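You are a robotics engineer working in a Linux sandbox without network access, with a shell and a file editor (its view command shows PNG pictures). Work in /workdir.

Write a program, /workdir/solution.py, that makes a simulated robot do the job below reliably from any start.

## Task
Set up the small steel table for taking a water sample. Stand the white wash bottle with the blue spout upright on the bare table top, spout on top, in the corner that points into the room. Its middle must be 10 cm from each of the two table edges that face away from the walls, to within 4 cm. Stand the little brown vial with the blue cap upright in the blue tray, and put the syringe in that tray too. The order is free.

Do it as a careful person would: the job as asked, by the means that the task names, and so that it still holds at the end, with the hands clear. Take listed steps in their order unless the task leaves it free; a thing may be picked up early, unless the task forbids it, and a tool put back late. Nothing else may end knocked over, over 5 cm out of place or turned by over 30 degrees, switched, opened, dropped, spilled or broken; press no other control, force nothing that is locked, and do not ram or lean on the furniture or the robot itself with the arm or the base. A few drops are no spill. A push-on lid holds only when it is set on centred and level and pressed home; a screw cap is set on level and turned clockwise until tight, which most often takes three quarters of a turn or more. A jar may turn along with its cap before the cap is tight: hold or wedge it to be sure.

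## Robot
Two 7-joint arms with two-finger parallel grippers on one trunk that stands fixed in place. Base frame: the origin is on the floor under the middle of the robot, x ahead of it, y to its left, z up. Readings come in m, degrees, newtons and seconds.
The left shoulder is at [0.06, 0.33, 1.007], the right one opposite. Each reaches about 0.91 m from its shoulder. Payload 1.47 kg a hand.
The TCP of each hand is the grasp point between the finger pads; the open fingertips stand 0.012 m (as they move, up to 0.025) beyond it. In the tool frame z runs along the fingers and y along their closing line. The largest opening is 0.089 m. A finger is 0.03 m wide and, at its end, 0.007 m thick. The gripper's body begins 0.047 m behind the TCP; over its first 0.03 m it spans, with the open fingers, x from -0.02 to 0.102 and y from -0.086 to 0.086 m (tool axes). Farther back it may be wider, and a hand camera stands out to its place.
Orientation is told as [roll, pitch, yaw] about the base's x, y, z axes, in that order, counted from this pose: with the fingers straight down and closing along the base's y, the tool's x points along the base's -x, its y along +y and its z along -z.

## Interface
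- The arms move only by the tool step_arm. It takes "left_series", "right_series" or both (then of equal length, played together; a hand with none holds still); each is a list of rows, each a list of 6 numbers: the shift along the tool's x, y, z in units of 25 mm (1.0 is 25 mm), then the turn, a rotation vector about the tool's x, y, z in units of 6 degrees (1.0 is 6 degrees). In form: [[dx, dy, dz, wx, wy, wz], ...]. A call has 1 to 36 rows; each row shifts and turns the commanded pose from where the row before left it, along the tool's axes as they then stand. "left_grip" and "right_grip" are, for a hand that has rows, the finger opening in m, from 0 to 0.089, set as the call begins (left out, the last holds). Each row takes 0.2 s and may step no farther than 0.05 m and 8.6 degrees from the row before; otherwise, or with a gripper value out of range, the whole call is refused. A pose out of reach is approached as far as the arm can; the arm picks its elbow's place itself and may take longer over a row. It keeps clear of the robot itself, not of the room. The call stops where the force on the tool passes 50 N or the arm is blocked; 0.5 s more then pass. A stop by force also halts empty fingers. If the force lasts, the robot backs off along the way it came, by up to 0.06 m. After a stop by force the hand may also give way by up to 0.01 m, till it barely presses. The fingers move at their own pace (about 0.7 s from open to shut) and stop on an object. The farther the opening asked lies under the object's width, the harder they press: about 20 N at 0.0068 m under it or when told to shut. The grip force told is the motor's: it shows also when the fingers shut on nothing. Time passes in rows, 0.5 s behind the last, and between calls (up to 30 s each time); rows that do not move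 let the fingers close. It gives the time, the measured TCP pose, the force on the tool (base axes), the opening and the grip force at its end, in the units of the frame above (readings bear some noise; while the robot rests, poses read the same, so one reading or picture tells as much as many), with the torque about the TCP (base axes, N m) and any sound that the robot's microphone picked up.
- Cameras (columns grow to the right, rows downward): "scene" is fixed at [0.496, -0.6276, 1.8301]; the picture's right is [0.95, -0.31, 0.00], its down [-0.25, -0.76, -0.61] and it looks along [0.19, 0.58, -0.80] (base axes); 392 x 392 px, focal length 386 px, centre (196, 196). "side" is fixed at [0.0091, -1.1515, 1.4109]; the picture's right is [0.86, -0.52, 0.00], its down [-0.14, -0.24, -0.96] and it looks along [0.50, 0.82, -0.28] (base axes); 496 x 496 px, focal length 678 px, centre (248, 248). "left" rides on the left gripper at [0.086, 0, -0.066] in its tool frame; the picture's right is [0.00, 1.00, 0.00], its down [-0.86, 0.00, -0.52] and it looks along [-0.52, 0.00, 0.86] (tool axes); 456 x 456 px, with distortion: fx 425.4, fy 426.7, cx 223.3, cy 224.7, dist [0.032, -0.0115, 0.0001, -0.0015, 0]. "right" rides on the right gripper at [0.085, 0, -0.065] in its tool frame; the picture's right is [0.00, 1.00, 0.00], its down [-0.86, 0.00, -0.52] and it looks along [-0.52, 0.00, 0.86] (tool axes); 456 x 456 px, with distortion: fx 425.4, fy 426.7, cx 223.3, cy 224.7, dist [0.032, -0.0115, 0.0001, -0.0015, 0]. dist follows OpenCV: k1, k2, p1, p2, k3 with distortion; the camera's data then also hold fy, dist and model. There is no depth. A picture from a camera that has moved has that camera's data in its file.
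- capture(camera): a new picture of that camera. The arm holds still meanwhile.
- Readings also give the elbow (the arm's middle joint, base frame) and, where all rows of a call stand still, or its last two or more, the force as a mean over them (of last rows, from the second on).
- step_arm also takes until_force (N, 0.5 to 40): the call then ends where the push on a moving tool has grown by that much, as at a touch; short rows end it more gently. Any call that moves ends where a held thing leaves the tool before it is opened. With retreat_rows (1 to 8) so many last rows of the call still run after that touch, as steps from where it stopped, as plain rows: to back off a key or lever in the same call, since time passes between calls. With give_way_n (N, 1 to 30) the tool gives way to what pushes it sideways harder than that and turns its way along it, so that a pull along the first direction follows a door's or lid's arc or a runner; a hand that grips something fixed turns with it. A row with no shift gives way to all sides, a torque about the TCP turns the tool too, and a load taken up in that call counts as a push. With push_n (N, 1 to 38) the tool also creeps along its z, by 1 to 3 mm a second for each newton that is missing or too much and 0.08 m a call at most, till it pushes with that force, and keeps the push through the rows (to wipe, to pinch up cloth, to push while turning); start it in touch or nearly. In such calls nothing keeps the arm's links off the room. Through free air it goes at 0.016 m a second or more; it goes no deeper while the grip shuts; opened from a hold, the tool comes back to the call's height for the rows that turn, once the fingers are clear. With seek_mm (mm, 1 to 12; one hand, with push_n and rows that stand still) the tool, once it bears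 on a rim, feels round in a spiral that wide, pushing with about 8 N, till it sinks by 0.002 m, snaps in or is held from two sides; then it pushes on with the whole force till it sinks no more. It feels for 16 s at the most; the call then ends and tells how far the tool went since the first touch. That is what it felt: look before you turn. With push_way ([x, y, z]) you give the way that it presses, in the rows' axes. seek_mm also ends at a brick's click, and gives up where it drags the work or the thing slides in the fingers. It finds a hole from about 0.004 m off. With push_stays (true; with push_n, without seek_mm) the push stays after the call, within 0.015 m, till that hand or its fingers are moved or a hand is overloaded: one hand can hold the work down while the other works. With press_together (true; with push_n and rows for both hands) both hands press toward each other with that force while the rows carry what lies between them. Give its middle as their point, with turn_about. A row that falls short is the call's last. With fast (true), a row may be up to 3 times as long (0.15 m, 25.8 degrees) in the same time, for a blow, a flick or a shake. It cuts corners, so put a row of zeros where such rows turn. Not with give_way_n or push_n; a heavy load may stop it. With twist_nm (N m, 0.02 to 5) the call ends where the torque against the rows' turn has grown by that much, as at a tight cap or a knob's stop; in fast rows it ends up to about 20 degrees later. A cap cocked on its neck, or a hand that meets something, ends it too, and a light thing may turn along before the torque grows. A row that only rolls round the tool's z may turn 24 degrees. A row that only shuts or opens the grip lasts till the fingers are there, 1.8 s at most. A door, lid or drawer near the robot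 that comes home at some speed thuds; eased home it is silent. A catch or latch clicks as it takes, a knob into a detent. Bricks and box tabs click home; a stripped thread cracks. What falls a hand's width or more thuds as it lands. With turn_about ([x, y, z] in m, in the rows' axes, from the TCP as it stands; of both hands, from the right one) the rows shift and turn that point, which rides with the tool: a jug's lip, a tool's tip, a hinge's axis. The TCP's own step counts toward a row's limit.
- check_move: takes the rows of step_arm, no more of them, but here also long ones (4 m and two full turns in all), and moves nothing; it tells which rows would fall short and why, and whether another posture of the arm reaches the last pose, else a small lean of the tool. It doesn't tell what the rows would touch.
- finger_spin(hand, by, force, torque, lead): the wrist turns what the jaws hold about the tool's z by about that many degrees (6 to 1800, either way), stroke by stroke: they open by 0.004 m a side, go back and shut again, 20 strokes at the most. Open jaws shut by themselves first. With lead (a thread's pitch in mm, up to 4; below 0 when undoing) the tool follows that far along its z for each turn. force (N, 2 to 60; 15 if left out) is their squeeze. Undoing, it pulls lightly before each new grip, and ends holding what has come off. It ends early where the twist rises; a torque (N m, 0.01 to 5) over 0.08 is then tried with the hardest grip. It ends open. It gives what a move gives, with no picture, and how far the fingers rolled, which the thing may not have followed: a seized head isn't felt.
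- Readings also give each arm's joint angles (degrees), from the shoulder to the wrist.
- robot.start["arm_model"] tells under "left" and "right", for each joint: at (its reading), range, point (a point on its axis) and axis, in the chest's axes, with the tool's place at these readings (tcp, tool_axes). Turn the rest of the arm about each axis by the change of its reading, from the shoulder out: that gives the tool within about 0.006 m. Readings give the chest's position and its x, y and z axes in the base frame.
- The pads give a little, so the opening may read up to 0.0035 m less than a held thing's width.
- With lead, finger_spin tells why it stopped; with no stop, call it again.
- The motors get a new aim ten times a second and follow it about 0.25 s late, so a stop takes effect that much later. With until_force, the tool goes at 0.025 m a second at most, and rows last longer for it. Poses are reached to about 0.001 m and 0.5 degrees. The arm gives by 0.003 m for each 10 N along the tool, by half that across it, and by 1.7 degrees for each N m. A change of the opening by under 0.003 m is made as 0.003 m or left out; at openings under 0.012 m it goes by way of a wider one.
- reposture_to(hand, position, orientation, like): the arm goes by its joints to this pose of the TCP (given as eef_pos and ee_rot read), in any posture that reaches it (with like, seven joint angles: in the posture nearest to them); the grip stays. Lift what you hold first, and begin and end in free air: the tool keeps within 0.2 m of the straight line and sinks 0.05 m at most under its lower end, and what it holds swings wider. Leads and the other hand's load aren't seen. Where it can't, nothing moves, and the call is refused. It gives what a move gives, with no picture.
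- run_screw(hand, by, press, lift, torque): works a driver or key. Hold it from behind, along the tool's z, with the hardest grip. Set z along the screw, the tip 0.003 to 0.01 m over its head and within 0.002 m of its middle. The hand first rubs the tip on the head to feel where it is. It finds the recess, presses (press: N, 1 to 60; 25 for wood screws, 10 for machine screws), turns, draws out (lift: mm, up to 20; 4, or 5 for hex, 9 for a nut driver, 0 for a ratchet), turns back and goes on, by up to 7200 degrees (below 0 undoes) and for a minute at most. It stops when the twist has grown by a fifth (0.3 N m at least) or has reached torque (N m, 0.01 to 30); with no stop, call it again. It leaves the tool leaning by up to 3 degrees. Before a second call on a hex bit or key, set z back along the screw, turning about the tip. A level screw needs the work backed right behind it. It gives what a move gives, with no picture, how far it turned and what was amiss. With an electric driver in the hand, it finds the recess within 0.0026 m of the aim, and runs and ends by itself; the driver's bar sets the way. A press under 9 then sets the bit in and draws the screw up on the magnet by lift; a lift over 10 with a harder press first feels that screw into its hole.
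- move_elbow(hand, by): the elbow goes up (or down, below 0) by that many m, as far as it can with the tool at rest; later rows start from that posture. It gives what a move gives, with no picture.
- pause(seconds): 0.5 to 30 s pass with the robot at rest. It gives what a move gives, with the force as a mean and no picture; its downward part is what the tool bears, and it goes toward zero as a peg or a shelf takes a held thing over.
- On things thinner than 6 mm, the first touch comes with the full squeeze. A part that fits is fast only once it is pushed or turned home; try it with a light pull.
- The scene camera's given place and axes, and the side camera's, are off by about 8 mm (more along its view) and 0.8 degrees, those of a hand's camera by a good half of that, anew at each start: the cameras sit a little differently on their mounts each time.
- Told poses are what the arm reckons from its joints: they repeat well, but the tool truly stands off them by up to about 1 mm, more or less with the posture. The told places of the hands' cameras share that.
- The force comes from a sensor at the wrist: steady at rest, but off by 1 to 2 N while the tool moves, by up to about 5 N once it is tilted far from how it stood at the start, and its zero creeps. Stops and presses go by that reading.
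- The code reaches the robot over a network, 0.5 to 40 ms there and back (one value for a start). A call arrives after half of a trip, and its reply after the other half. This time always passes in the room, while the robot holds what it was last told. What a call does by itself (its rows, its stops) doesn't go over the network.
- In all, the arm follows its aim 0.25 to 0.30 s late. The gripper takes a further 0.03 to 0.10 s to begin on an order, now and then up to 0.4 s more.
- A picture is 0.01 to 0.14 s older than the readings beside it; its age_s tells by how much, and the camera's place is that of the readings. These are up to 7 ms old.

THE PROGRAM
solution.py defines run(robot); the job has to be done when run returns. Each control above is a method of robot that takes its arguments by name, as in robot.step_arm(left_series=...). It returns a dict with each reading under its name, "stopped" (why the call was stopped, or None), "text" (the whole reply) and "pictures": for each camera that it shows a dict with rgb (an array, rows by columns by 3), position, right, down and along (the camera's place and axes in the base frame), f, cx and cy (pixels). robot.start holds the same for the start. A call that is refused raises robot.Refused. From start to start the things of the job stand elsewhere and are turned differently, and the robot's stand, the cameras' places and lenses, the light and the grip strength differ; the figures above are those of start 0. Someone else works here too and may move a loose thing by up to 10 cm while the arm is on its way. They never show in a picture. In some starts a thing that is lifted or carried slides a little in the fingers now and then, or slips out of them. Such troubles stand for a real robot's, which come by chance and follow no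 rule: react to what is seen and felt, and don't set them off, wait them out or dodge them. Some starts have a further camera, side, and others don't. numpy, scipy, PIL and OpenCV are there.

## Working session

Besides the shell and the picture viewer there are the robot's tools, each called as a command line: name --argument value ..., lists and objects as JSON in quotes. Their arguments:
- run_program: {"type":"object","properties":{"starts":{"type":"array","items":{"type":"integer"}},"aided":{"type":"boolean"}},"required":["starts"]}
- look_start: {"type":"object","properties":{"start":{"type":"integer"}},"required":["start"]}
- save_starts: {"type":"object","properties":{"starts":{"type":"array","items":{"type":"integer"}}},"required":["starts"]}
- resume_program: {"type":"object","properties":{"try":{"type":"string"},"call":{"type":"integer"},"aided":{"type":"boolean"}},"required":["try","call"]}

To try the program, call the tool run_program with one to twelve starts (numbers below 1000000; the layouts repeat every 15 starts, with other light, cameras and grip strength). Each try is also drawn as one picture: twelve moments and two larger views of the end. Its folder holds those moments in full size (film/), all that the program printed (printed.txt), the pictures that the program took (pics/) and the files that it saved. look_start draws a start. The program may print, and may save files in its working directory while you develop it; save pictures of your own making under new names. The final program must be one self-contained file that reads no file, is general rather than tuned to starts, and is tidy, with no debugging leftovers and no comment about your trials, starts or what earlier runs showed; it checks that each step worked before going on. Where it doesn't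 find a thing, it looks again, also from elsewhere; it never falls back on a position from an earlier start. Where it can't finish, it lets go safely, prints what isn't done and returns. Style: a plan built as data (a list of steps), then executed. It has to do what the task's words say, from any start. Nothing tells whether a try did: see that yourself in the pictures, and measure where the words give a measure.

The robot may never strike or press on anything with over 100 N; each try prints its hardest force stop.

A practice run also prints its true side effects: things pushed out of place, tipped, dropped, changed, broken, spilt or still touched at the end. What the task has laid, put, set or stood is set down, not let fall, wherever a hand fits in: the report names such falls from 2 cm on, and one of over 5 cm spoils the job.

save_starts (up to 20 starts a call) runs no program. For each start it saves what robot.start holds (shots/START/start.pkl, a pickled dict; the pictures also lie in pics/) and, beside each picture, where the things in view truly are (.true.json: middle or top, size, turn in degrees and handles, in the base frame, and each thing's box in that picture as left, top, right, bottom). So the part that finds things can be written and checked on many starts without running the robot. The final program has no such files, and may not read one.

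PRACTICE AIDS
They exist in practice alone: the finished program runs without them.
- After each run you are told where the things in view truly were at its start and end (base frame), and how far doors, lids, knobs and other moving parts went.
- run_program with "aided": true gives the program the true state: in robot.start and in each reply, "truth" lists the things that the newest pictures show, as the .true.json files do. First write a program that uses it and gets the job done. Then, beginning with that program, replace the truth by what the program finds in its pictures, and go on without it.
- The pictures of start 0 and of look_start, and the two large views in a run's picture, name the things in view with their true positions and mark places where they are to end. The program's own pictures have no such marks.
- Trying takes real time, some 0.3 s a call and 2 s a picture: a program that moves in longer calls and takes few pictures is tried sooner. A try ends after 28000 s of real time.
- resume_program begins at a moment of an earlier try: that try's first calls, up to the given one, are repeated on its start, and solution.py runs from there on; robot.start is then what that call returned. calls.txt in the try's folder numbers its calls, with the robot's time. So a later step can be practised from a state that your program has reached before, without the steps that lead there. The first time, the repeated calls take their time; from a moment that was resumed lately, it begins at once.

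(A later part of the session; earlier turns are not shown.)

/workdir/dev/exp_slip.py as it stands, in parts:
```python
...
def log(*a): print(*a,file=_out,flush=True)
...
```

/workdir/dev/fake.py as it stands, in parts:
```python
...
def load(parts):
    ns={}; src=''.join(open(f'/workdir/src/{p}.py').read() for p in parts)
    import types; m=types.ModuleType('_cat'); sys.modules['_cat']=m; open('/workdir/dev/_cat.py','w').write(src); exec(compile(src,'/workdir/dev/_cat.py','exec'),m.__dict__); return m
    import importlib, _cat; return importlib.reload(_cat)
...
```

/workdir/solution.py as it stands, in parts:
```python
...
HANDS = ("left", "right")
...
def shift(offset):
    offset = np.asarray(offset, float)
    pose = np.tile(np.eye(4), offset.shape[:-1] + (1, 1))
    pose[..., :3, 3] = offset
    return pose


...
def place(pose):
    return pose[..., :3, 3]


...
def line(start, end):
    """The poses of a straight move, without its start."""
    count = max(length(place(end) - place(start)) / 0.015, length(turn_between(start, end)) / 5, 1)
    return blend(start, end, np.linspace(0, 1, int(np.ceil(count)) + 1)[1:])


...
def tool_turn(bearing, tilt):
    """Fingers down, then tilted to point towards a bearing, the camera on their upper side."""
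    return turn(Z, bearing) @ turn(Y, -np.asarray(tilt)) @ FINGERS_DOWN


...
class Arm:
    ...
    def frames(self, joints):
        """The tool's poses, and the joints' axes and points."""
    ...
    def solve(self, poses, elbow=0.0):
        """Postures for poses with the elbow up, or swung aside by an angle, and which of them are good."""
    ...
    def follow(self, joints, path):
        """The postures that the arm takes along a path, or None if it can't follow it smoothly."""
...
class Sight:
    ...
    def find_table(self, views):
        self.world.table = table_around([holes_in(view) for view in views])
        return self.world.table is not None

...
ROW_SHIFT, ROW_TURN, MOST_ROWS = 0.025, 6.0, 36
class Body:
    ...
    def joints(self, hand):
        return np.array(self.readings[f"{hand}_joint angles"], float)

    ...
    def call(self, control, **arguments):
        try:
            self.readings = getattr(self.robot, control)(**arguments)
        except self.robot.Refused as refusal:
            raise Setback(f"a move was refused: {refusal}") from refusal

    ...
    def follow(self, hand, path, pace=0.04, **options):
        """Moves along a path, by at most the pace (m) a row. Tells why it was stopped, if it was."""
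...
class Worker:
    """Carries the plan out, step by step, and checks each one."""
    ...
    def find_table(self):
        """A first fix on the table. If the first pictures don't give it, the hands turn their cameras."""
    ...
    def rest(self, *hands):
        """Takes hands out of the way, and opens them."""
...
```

```bash
cd /workdir && cat > dev/dbg.py <<'E'
import pickle,glob,numpy as np
np.set_printoptions(precision=0,suppress=True,linewidth=200)
Q=[]
for f in glob.glob('/workdir/runs/01[01]_*/log.pkl'):
    for k,kw,r in pickle.load(open(f,'rb'))[1:]:
        if k!='capture':
            for h in('left','right'): Q.append(r[h+'_joint angles'])
Q=np.array(Q); print(Q.min(0),Q.max(0)); print(Q[np.argsort(-Q[:,3])[:60:6]])
print(Q[np.argsort(-abs(Q[:,4]))[:60:6]])
E
python3 dev/dbg.py; grep -rn "check_move" --include=*.py . | grep -v solution | head -5; grep -rh -i "in reach\|fall short" runs/*/printed.txt | cut -c1-400 | sort | uniq -c | sort -rn | head -8
```

```text
[ -91.  -70.  -47.   21. -107.  -60. -145.] [ 71.  67.  54. 164.  58. 131. 143.]
[[ 28. -61.   0. 164.   1.  27.  -1.]
 [ 14. -30.   1. 156.   0.  54.  -1.]
 [ 27. -60.   1. 155.   1.  34.  -0.]
 [ 16.  -7.  30. 153.  22. -38.  -9.]
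 [ 19.  -6.  39. 151.  41. -40. -20.]
 [ 39.  -3.  -9. 150. -22. -38.  12.]
 [-29. -17.  54. 148. -54. -33.  51.]
 [ 17.  15.  24. 147.  -4. -60.  -5.]
 [ 57.   4. -18. 146.  -9. -40.   6.]
 [  5.  -2.  21. 145.   8. -33.  -5.]]
[[ -23.  -28.   36.  125. -107.  -41.  109.]
 [ -29.  -17.   54.  148.  -54.  -33.   51.]
 [  20.   29.   -6.   78.   48.    5.  -45.]
 [ -23.   -1.   38.  139.   43.    2.  -44.]
 [  19.   -6.   39.  151.   41.  -40.  -20.]
 [  19.   -1.   39.  152.   39.  -45.  -18.]
 [ -14.  -32.   12.  101.  -36.   63.   37.]
 [   8.   55.   20.   54.  -34.   46.   51.]
 [  43.   20.   -1.   95.  -33.   59.   88.]
 [  -0.   51.    3.   75.  -32.  -28.   24.]]
      6 CHECK {'stopped': None, 'text': 'every row is in reach', 'every row is in reach': '', 'truth': [{'name': 'sample vial', 'centre': [0.616, -0.151, 0.88], 'size': [0.027, 0.027, 0.06], 'yaw': 45.0, 'tilt': 0, 'foot_top_z': [0.85, 0.91]}, {'name': 'blue parts tray', 'top': [0.816, -0.033, 0.854], 'size': [0.288, 0.188], 'yaw': 48.0}, {'name': 'filter syringe', 'centre': [0.575, 0.06, 0.861], 'size': 
      1 0.6592 right hand would fall short: row 1 (row 1: the arm is stretched; short by 0.012 m and 0.0 degrees; no clear posture reaches the last pose from here; it does with the tool turned by [-3.0, -15.0, 0.0] 
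```

```bash
cd /workdir && cat > dev/probe_fold.py <<'E'

_out=open('debug.txt','w')
def log(*a): print(*a,file=_out,flush=True)
np.set_printoptions(precision=3,suppress=True,linewidth=200)
def run(robot):
    w=Worker(robot); w.find_table(); w.rest(*HANDS); B=w.body; arm=B.arms['right']; q0=B.joints('right')
    def go(q,pieces):
        a=B.joints('right')
        for i in range(1,pieces+1):
            p=a+(q-a)*i/pieces; t=arm.frames(p[None])[0][0]
            try: B.call('reposture_to',hand='right',position=place(t).tolist(),orientation=Rotation.from_matrix(t[:3,:3]*[-1,1,-1]).as_euler('xyz',degrees=True).tolist(),like=p.tolist())
            except Setback as e: log('  refused',i,pieces,p.round(),place(t),str(e)[20:]); return False
            if np.abs(B.joints('right')-p).max()>4: log('  other posture',p.round(),B.joints('right'))
        return True
    q=np.array([31.8,30.5,-30.9,79.2,121,18.1,-109.2])
    for n in (1,3,6):
        log('pieces',n,go(q,n)); go(q0,3)
    for x in (0.46,0.43,0.40,0.38):
        for el in (0,40,-40):
            t=shift([x,-0.067,1.15])@tool_turn(33,80); (q,),(ok,)=arm.solve(t[None],el)
            if not ok: continue
            e=shift([0,0,-0.19])@t; f=arm.follow(q,line(t,e))
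            if not go(q,3): go(q0,3); continue
            rows=[np.r_[place(np.linalg.inv(a)@b)/ROW_SHIFT,0,0,0].tolist() for a,b in zip([t,*line(t,e)],line(t,e))]
            log(x,el,q.round(),None if f is None else f[-1].round(),robot.check_move(right_series=rows)['text'][:330])
            go(q0,3)
E
(cat src/*.py dev/probe_fold.py) > solution.py
```

```text
(no output)
```

run_program --starts '[117]'

```text
start 117: the program ran to its end; ended at 182 s after 108 calls; force stops 0; side effects: none; picture: runs/018_start117/film.png
truly, at the start (base frame, m): sample vial middle [0.529, 0.165, 0.88], turned 1.0 degrees; blue parts tray top [0.827, 0.115, 0.854], turned 45.0 degrees; filter syringe middle [0.749, 0.369, 0.861], turned 139.0 degrees; wash bottle middle [0.882, -0.21, 0.965], turned -177.0 degrees; service table top [0.785, 0.007, 0.85], turned 135.0 degrees; water polisher flush button middle [0.433, 0.462, 1.06], slid to -0.0 (shut 0.0, open 0.003); water polisher power switch middle [0.346, 0.544, 1.06], turned to 90.0 degrees (shut 0.0, open 90.0)
truly, at the end (base frame, m): sample vial middle [0.529, 0.165, 0.88], turned 1.0 degrees; blue parts tray top [0.827, 0.115, 0.854], turned 45.0 degrees; filter syringe middle [0.749, 0.369, 0.861], turned 139.0 degrees; wash bottle middle [0.882, -0.21, 0.965], turned -177.0 degrees; service table top [0.785, 0.007, 0.85], turned 135.0 degrees; water polisher flush button middle [0.433, 0.462, 1.06], slid to -0.0 (shut 0.0, open 0.003); water polisher power switch middle [0.346, 0.544, 1.06], turned to 90.0 degrees (shut 0.0, open 90.0); water polisher feed valve middle [0.341, 0.51, 0.951], turned to 90.0 degrees (shut 0.0, open 90.0)
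truly, parts that move: water polisher flush button slides from 0 (shut) to 3 (open) mm: -0 at the start, -0 to -0 on the way, -0 at the end; water polisher power switch turns from 0 (shut) to 90 (open) degrees: 90 at the start, 90 to 90 on the way, 90 at the end; water polisher feed valve turns from 0 (shut) to 90 (open) degrees: 90 at the start, 90 to 90 on the way, 90 at the end
```

```bash
cd /workdir && cat runs/018_start117/debug.txt
```

```text
pieces 1 True
  other posture [ 11. -12. -10.  86.  40.  82. -36.] [-35.4 -13.4  25.2  84.9  51.6  88.8 -42. ]
  refused 2 3 [ 21.   9. -21.  83.  81.  50. -73.] [ 0.713 -0.164  1.324] it found no way there; nothing moved
pieces 3 False
pieces 6 True
  other posture [ 31. -26.   2. 159.  -1. -33.   1.] [  4.3 -28.   18.4 157.5 -24.  -34.8  26.6]
0.46 0 [ 31. -26.   2. 159.  -1. -33.   1.] [ 31.  18.   3. 161.   1. -79.  -1.] every row is in reach
  other posture [ -3. -37.  14. 107.  45.  82. -36.] [ -59.1   -8.9   66.7   66.4 -135.6  -88.9  148.5]
  other posture [ -7. -40.  29. 125.  90.  51. -73.] [ 24.1 -33.5  12.1 125.5  75.8  32.4 -69.5]
0.46 40 [ -11.  -44.   43.  143.  135.   19. -109.] None every row is in reach
  other posture [ 23. -35. -12. 107. -46.  81.  40.] [  54.    -2.   -48.4   64.5  142.8  -84.7 -150.1]
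  other posture [ 47. -37. -25. 124. -93.  48.  79.] [ 77.9 -17.9 -38.5 106.3  87.5 -62.2 -94.4]
0.46 -40 [  70.  -39.  -37.  142. -139.   15.  119.] None every row is in reach
0.43 0 [ 17. -34.  13. 163. -12. -31.  16.] [  9.  19.  31. 165.   7. -83. -10.] every row is in reach
0.43 40 [ 51. -32.  -4. 161.  28. -33. -23.] [ 57.  17. -20. 166.   4. -82.   6.] every row is in reach
  other posture [ 22. -37. -10. 108. -45.  81.  39.] [  64.3   -7.   -49.7   69.2  136.1  -87.2 -145.6]
  other posture [ 43. -40. -20. 127. -89.  48.  77.] [ 75.  -20.1 -32.9 109.4  89.3 -64.5 -95.4]
0.43 -40 [  65.  -43.  -31.  146. -133.   16.  115.] [  88.  -33.  -58.  162. -171.   46.  147.] every row is in reach
0.4 0 [  8. -43.  18. 165. -28. -29.  35.] None every row is in reach
0.4 40 [ 49. -36.   5. 164.  39. -32. -27.] [ 57.  16. -13. 170.  11. -84.   4.] every row is in reach
  other posture [ 22. -39. -10. 110. -41.  83.  35.] [ -6.4 -38.4   3.9 111.8 -25.1  73.6  23.1]
  other posture [ 45. -45. -19. 131. -82.  51.  70.] [ 18.2 -40.8  -5.8 132.3 -69.1  35.4  65.5]
0.4 -40 [  67.  -50.  -29.  152. -123.   20.  105.] [  87.  -40.  -56.  168. -166.   48.  140.] every row is in reach
0.38 0 [  5. -49.  18. 167. -39. -28.  47.] [-63. -39. 108. 174.   7. -80.  38.] every row is in reach
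0.38 40 [ 51. -39.   9. 165.  49. -32. -34.] [ 59.  15. -11. 172.  15. -86.   4.] every row is in reach
  other posture [ 47. -49. -19. 134. -78.  55.  65.] [ 20.  -44.4  -6.3 135.4 -63.8  37.6  59.5]
0.38 -40 [  70.  -56.  -29.  156. -117.   25.   98.] [  87.  -44.  -55.  171. -163.   50.  135.] every row is in reach
```

```bash
cd /workdir
cat > dev/dbg.py <<'E'
import pickle,glob,numpy as np
np.set_printoptions(precision=0,suppress=True,linewidth=200)
n=0;D=[]
for f in sorted(glob.glob('/workdir/runs/01[01]_*/log.pkl')):
    L=pickle.load(open(f,'rb')); prev=L[0][2]
    for k,kw,r in L[1:]:
        if k=='capture': continue
        if k=='reposture_to':
            h=kw['hand']; q=np.array(r[h+'_joint angles']); a=np.array(prev[h+'_joint angles']); n+=1; e=np.abs(q-kw['like']).max(); D.append(np.r_[np.abs(kw['like']-a),e])
            if e>4: print(f[14:-8],h,a,np.array(kw['like']),q)
        prev=r
D=np.array(D); print(n,np.percentile(D,[50,90,99,100],axis=0))
E
python3 dev/dbg.py
```

```text
010_start105 right [ -3. -13.   1.  88.   0.  81.   0.] [ 4.  7.  0. 86. -0. 46.  0.] [ 1.  7.  4. 86. -1. 47.  1.]
010_start105 left [ 30. -33.  -0.  89.   0. 114.  -0.] [37.  1. -0. 71.  1. 82. -1.] [32.  2.  5. 71.  1. 82. -1.]
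010_start105 left [ 29. -34.   0.  89.   0. 114.  -0.] [ 51.   3. -21.  69.  -1.  97.  29.] [ 47.   2. -17.  70.  -1.  97.  29.]
010_start105 right [ -3. -11.   1.  85.   0.  80.   0.] [ 5.  9.  0. 83. -0. 47.  0.] [ 1.  9.  4. 83. -2. 47.  1.]
010_start110 left [25. -5.  4. 91.  0. 63. -0.] [ 9. -2. -0. 97.  0. 45. -0.] [15. -3. -6. 97. -1. 45.  1.]
010_start110 right [  2. -10.   3.  85.   1.  80.  -1.] [10. 10. -0. 81.  0. 47. -0.] [ 5. 10.  6. 82. -2. 48.  1.]
010_start110 left [ 18.  -2.   2.  69. -14. 115.  64.] [ 20.  29.  -0.  50. -29. 115. 129.] [ 23.  29.  -6.  50. -26. 115. 128.]
011_start106 right [ -0. -12.   0.  86.   0.  80.   0.] [ 9.  8. -0. 85. -0. 47. -0.] [ 4.  8.  6. 85. -1. 46.  0.]
011_start106 left [26. -5.  2. 91.  0. 63. -0.] [ 8. -2. -0. 96.  0. 45. -0.] [16. -2. -7. 96. -0. 45.  0.]
011_start106 right [  3. -10.   2.  85.   0.  80.   0.] [10. 11. -0. 81. -0. 48. -0.] [ 6. 11.  4. 81. -1. 48.  1.]
011_start106 left [26. -5.  2. 91.  0. 62.  0.] [ 8. -2. -0. 96.  0. 45. -0.] [16. -2. -7. 97. -1. 44.  1.]
011_start106 right [  2. -10.   2.  85.   1.  80.   0.] [10. 11. -0. 81. -0. 48. -0.] [ 5. 10.  5. 81. -1. 47.  1.]
011_start106 left [14. 38.  7. 51. -8. 51.  6.] [17.  1.  4. 71. -4. 84.  3.] [12.  1.  8. 71. -4. 84.  3.]
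011_start106 left [26. -5.  3. 91.  0. 63. -0.] [ 8. -2. -0. 96.  0. 45. -0.] [15. -2. -7. 96. -1. 45.  0.]
011_start106 right [  2. -11.   2.  85.   0.  80.  -0.] [10. 11. -0. 81. -0. 48. -0.] [ 5. 11.  5. 80. -2. 48.  1.]
011_start107 right [ -1. -16.   1.  91.  -0.  80.  -0.] [ 8.  0.  0. 94. -0. 45.  0.] [ 3.  0.  6. 93. -0. 46.  0.]
011_start107 right [ 37.  30.   2.  52.   6.  79. -19.] [13. -2.  2. 71.  2. 97. -9.] [22. -2. -7. 71.  2. 96. -9.]
011_start107 right [ -1. -16.   0.  90.   0.  80.  -0.] [ 8.  2.  0. 91. -0. 45.  0.] [ 3.  2.  5. 91. -1. 46.  0.]
011_start107 left [ 30. -33.   0.  89.   0. 114.  -0.] [45.  9. -0. 83. -0. 68.  0.] [41.  8.  4. 83. -1. 68.  1.]
011_start107 right [ -1. -16.   0.  90.  -0.  80.   0.] [ 8.  2.  0. 91. -0. 45.  0.] [ 3.  2.  5. 91. -0. 46.  0.]
011_start107 left [ 21.   8.  -3.  90.  20.  45. -31.] [ 30.   8.  -0.  91. -19.  44.  30.] [ 34.   8.  -5.  91. -18.  44.  29.]
011_start109 right [ -9. -16.   0.  90.   0.  80.   0.] [ 2.  2.  0. 92. -0. 45. -0.] [-3.  2.  6. 92. -0. 46.  0.]
011_start109 right [  4. -16.   0.  91.   4.  92. -12.] [ 28.   0.   0.  93.   8.  68. -24.] [ 16.   0.  12.  93.   8.  68. -24.]
011_start109 right [26. 29.  1. 54. -5. 77. 12.] [ 3. -2.  0. 71. -2. 96.  6.] [10. -2. -7. 72. -2. 95.  6.]
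011_start109 left [ 20.  31.   1.  51.   7.  80. -24.] [ 30.  -1.   0.  70.   4.  97. -12.] [ 26.  -1.   4.  70.   4.  97. -12.]
011_start109 right [ -9. -16.   0.  92.  -0.  79.   0.] [ 2.  1.  0. 93. -0. 45. -0.] [-3.  1.  5. 93. -0. 45.  0.]
011_start109 left [ 26. -14.  -1. 117.   0.  26.  -0.] [ 30.   6.  -0.  93. -19.  44.  30.] [ 24.   6.   6.  93. -21.  44.  31.]
011_start110 left [26. -5.  3. 91.  0. 63.  0.] [ 9. -2. -0. 97.  0. 45. -0.] [16. -2. -7. 97. -1. 44.  1.]
011_start110 right [  2. -10.   3.  85.   1.  80.  -0.] [10. 10. -0. 81.  0. 47. -0.] [ 4. 10.  6. 81. -1. 47.  1.]
011_start110 left [27. -5.  2. 91. -0. 63.  0.] [ 8. -2. -0. 96.  0. 45. -0.] [16. -2. -8. 96. -0. 45.  0.]
011_start110 right [  2. -10.   2.  85.   0.  80.  -0.] [10. 11. -0. 81.  0. 47. -0.] [ 5. 10.  5. 81. -1. 48.  1.]
011_start110 left [ 14.  -3.  -1.  71.  10. 110. -50.] [ 16.  27.   0.  52.  20. 105. -99.] [ 13.  27.   6.  52.  18. 105. -98.]
011_start110 left [ 23.  31. -16.  51.  15.  80. -19.] [ 17.  -1.  -9.  70.   8.  97. -10.] [ 25.  -1. -16.  70.   8.  97. -10.]
011_start110 left [26. -5.  2. 91.  0. 63. -0.] [ 8. -2. -0. 96.  0. 45. -0.] [16. -2. -7. 96.  0. 45. -0.]
011_start110 right [  2. -10.   2.  84.   0.  80.  -0.] [10. 10. -0. 81.  0. 47. -0.] [ 5. 11.  5. 81. -2. 48.  1.]
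011_start111 right [ -1. -16.   0.  91.   0.  80.  -0.] [ 8.  0. -0. 93.  0. 45.  0.] [ 3.  0.  5. 94. -0. 45.  0.]
011_start111 right [ -1. -15.  -0.  90.  -0.  80.   0.] [ 8.  2. -0. 91.  0. 45.  0.] [ 4.  2.  4. 91. -1. 45.  1.]
011_start111 right [ 33.  34. -10.  52.  -0.  65.  11.] [11. -1. -5. 71.  0. 90.  5.] [ 21.  -2. -15.  72.  -0.  90.   5.]
011_start111 right [ -2. -15.   0.  90.   0.  80.   0.] [ 7.  2. -0. 91.  0. 45.  0.] [ 2.  2.  5. 91. -0. 46.  0.]
011_start112 left [ 30. -34.   0.  89.   0. 114.  -0.] [34. -6.  0. 93.  0. 62. -0.] [30. -6.  4. 93.  1. 62. -1.]
011_start112 right [ -2. -16.   0.  90.  -0.  80.  -0.] [ 7.  3.  0. 91. -0. 46.  0.] [ 2.  2.  5. 91. -0. 46.  0.]
011_start112 right [ -1. -15.   0.  90.  -0.  80.  -0.] [ 8.  2.  0. 91. -0. 45.  0.] [ 3.  2.  5. 91. -0. 46.  0.]
011_start112 right [ -2. -16.   1.  90.   0.  80.   0.] [ 8.  2.  0. 91. -0. 45.  0.] [ 2.  2.  5. 91. -1. 46.  1.]
011_start113 right [ -9. -16.  -0.  91.  -0.  80.   0.] [ 1.  1.  0. 93. -0. 45.  0.] [-4.  1.  5. 93.  0. 45. -0.]
011_start113 left [ 40. -34.   0.  89.  -0. 114.  -0.] [ 55.   1.  -0.  92. -14.  73.  44.] [ 51.   1.   5.  92. -14.  73.  44.]
011_start113 right [ -8. -16.  -1.  91.  -0.  80.   0.] [ 2.  0.  0. 94. -0. 45.  0.] [-3.  0.  5. 94. -0. 45.  0.]
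011_start113 left [ 33.  20.  -2.  79. -45.  49.  65.] [ 36.  -8.  -1.  84. -22.  83.  31.] [ 32.  -8.   3.  85. -21.  82.  30.]
011_start113 right [-14. -11.  15. 119.  15.  14. -10.] [-16.   0.  27. 133.  26. -36. -19.] [-23.   0.  34. 133.  26. -36. -19.]
011_start113 right [ -8. -16.  -0.  91.  -0.  80.   0.] [ 2.  1.  0. 93. -0. 45.  0.] [-3.  0.  5. 93.  0. 45. -0.]
011_start113 left [ 28.  21.  -3.  82. -29.  32.  40.] [ 34.  -6.  -2.  86. -15.  73.  20.] [ 30.  -7.   2.  86. -14.  72.  20.]
011_start113 right [  3.  30.   3.  72.  43.  26. -52.] [ -8.  -2.   2.  80.  22.  70. -26.] [ -0.  -2.  -6.  81.  21.  70. -26.]
011_start114 left [  40.   12.   14.   72.   -3.   96. -127.] [ 20.  -7.   6.  78.  -1. 104. -62.] [ 26.  -6.   1.  78.  -2. 104. -61.]
011_start114 right [-49. -20.   1. 106.   0.  63.  -0.] [-33.  -1.  -0.  95.  -0.  45.  -0.] [-40.  -1.   8.  95.   0.  45.   0.]
011_start114 right [-36. -27.   0. 121.  18.  54. -30.] [-25.  -5.  -0. 108.  21.  40. -33.] [-29.  -6.   4. 108.  22.  40. -33.]
011_start114 right [-10.  17. -19.  66.   6.  98.   3.] [-51.  -4.  -9.  75.   3. 105.   1.] [-42.  -5. -18.  75.   2. 105.   2.]
011_start116 right [ -1. -16.   0.  90.  -0.  80.   0.] [ 7.  2. -0. 92. -0. 45.  0.] [ 3.  2.  4. 92. -0. 45.  0.]
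011_start116 left [ 33.  30. -37.  51.   7. 104.  89.] [ 32.  -2. -19.  70.   4. 109.  44.] [ 40.  -2. -27.  70.   4. 109.  45.]
011_start116 right [ -2. -16.   0.  90.   0.  80.   0.] [ 7.  2. -0. 92. -0. 45.  0.] [ 2.  2.  5. 92. -0. 46.  0.]
011_start116 left [ 29. -34.   0.  89.   0. 114.  -0.] [ 32.  -1. -21.  71.   5. 107.  39.] [ 27.  -1. -16.  71.   5. 107.  39.]
011_start116 right [-3.  4.  1. 98. 11. 20. -9.] [  5.  23.  -2. 102.  18. -26. -14.] [-12.  25.  21. 100.  32. -29. -35.]
011_start116 right [ -2. -16.   0.  91.   0.  80.   0.] [ 7.  2. -0. 92. -0. 45.  0.] [ 2.  2.  5. 92. -0. 46.  0.]
011_start116 right [ -1. -16.   0.  90.   0.  80.   0.] [ 7.  2. -0. 92. -0. 45.  0.] [ 3.  2.  5. 91. -0. 46.  0.]
011_start116 left [ 29. -34.   0.  90.   0. 114.  -0.] [34. -7. -0. 93.  0. 62. -0.] [30. -7.  4. 93.  0. 63. -0.]
011_start116 right [ -2. -16.   1.  90.   0.  80.   0.] [ 7.  2. -0. 92. -0. 45.  0.] [ 2.  2.  5. 92. -1. 45.  1.]
011_start116 left [ 14. -16.  -0. 119.   0.  27.  -0.] [ 19.   4.  -0.  95. -20.  44.  30.] [ 11.   4.   8.  94. -21.  44.  31.]
011_start117 left [26. -5.  2. 91.  0. 63. -0.] [ 8. -2.  0. 96. -0. 45. -0.] [16. -2. -7. 96. -0. 45.  0.]
011_start117 right [  2. -11.   3.  85.   1.  80.  -1.] [10. 10. -0. 82.  0. 47. -0.] [ 5. 10.  6. 81. -2. 48.  1.]
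011_start117 right [ -4.  12.   5.  86. -28.  23.  20.] [ -9.  34.  12.  84. -43. -21.  31.] [-10.  34.  14.  85. -40. -21.  27.]
011_start117 right [ -7.  11.   9.  86. -29.  26.  21.] [ -3. -11.   4.  88. -14.  70.  10.] [ -7. -12.   7.  88. -13.  69.  10.]
011_start117 left [27. -5.  2. 91.  0. 63. -0.] [ 8. -2.  0. 96. -0. 45. -0.] [16. -2. -8. 96.  0. 45. -0.]
011_start117 right [  2. -10.   2.  85.   0.  80.  -0.] [10. 11. -0. 81.  0. 47. -0.] [ 5. 11.  5. 80. -2. 48.  1.]
011_start117 right [ 2. 11.  3. 89. -8. 24.  5.] [  3.  32.   3.  89. -11. -21.   7.] [ 11.  33. -12.  87. -27. -22.  30.]
011_start117 left [26. -5.  3. 91.  0. 62. -0.] [ 8. -2.  0. 96. -0. 45. -0.] [15. -2. -6. 96. -0. 45.  0.]
011_start117 right [  2. -10.   2.  85.   1.  80.  -0.] [10. 11. -0. 81.  0. 47. -0.] [ 5. 11.  5. 80. -1. 48.  1.]
011_start117 left [ 20. -37.   8.  90.   4. 116.   9.] [ 24.  -2. -17.  71.   9. 106. -20.] [ 18.  -2. -12.  71.   9. 106. -20.]
011_start117 left [ 17.  33.   7.  53. -16.  68.  24.] [18. -1.  4. 72. -8. 92. 12.] [13. -1.  8. 71. -8. 92. 12.]
011_start117 left [25. -5.  3. 91.  0. 62. -0.] [ 8. -2.  0. 96. -0. 45. -0.] [15. -2. -6. 96.  0. 45. -0.]
011_start117 right [  3. -10.   2.  85.   0.  80.   0.] [10. 11. -0. 81.  0. 48. -0.] [ 6. 11.  4. 80. -2. 48.  1.]
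011_start117 left [ 16.  25.   0.  67. -17.  50.  26.] [ 20.  -5.  -0. 101.   3.  47.  -5.] [ 12.  -5.   8. 101.   4.  48.  -6.]
011_start117 left [26. -5.  2. 91.  0. 63.  0.] [ 8. -2.  0. 96. -0. 45. -0.] [16. -2. -7. 96. -0. 45.  0.]
011_start117 right [  2. -11.   3.  85.   1.  80.  -1.] [10. 10. -0. 81.  0. 47. -0.] [ 5. 10.  6. 81. -2. 48.  1.]
011_start118 right [ -1. -16.  -0.  91.   0.  80.   0.] [ 8.  1. -0. 93.  0. 45. -0.] [ 3.  1.  4. 92. -0. 46. -0.]
011_start118 left [ 31.  30. -19.  52.   5.  80. -46.] [ 31.  -1. -10.  71.   3.  97. -23.] [ 37.  -2. -16.  71.   3.  97. -23.]
011_start118 left [ 35. -15.   1.  95.   6.  74.  -9.] [ 42.   3.   0. 101.  11.  37. -16.] [ 38.   3.   5. 101.  10.  37. -16.]
011_start118 right [ -1. -16.  -0.  91.   0.  80.   0.] [ 8.  2.  0. 92.  0. 45. -0.] [ 3.  2.  4. 91. -1. 46.  0.]
011_start118 left [ 18.  17.  -1.  79. -18.  47.  28.] [24. -9. -0. 84. -9. 82. 14.] [ 20. -10.   4.  85.  -8.  81.  13.]
011_start119 right [ -3. -12.   1.  87.   0.  79.   0.] [ 5.  7.  0. 85. -0. 47.  0.] [ 1.  8.  4. 85. -1. 47.  1.]
011_start119 right [ 9. 12.  2. 89. -0. 27. -0.] [ -1. -11.   1.  89.  -0.  72.  -0.] [  4. -11.  -3.  89.  -1.  72.   0.]
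011_start119 left [ 27. -20.   2.  99. -13.  69.  12.] [ 28.  -8.   1. 109. -27.  27.  24.] [ 24.  -8.   5. 108. -26.  26.  24.]
011_start119 right [-10. -33.  -0.  89.  -0. 114.   0.] [ -2. -12.  -0.  86.  -0.  79.   0.] [ -6. -12.   3.  86.   1.  79.  -1.]
011_start119 left [ 14.  35.  10.  52.   3.  61. -45.] [ 22.   1.   5.  70.   1.  88. -22.] [ 17.   1.   9.  71.   1.  87. -22.]
011_start119 right [22. 34.  3. 50.  2. 66. -7.] [ 6.  0.  1. 70.  1. 90. -4.] [11.  1. -4. 70.  1. 90. -4.]
1011 [[ 8. 20.  1.  9.  1. 34.  2.  1.]
 [22. 31.  8. 31. 14. 45. 32.  4.]
 [40. 38. 21. 38. 27. 52. 72.  8.]
 [48. 42. 28. 42. 39. 60. 73. 23.]]
```

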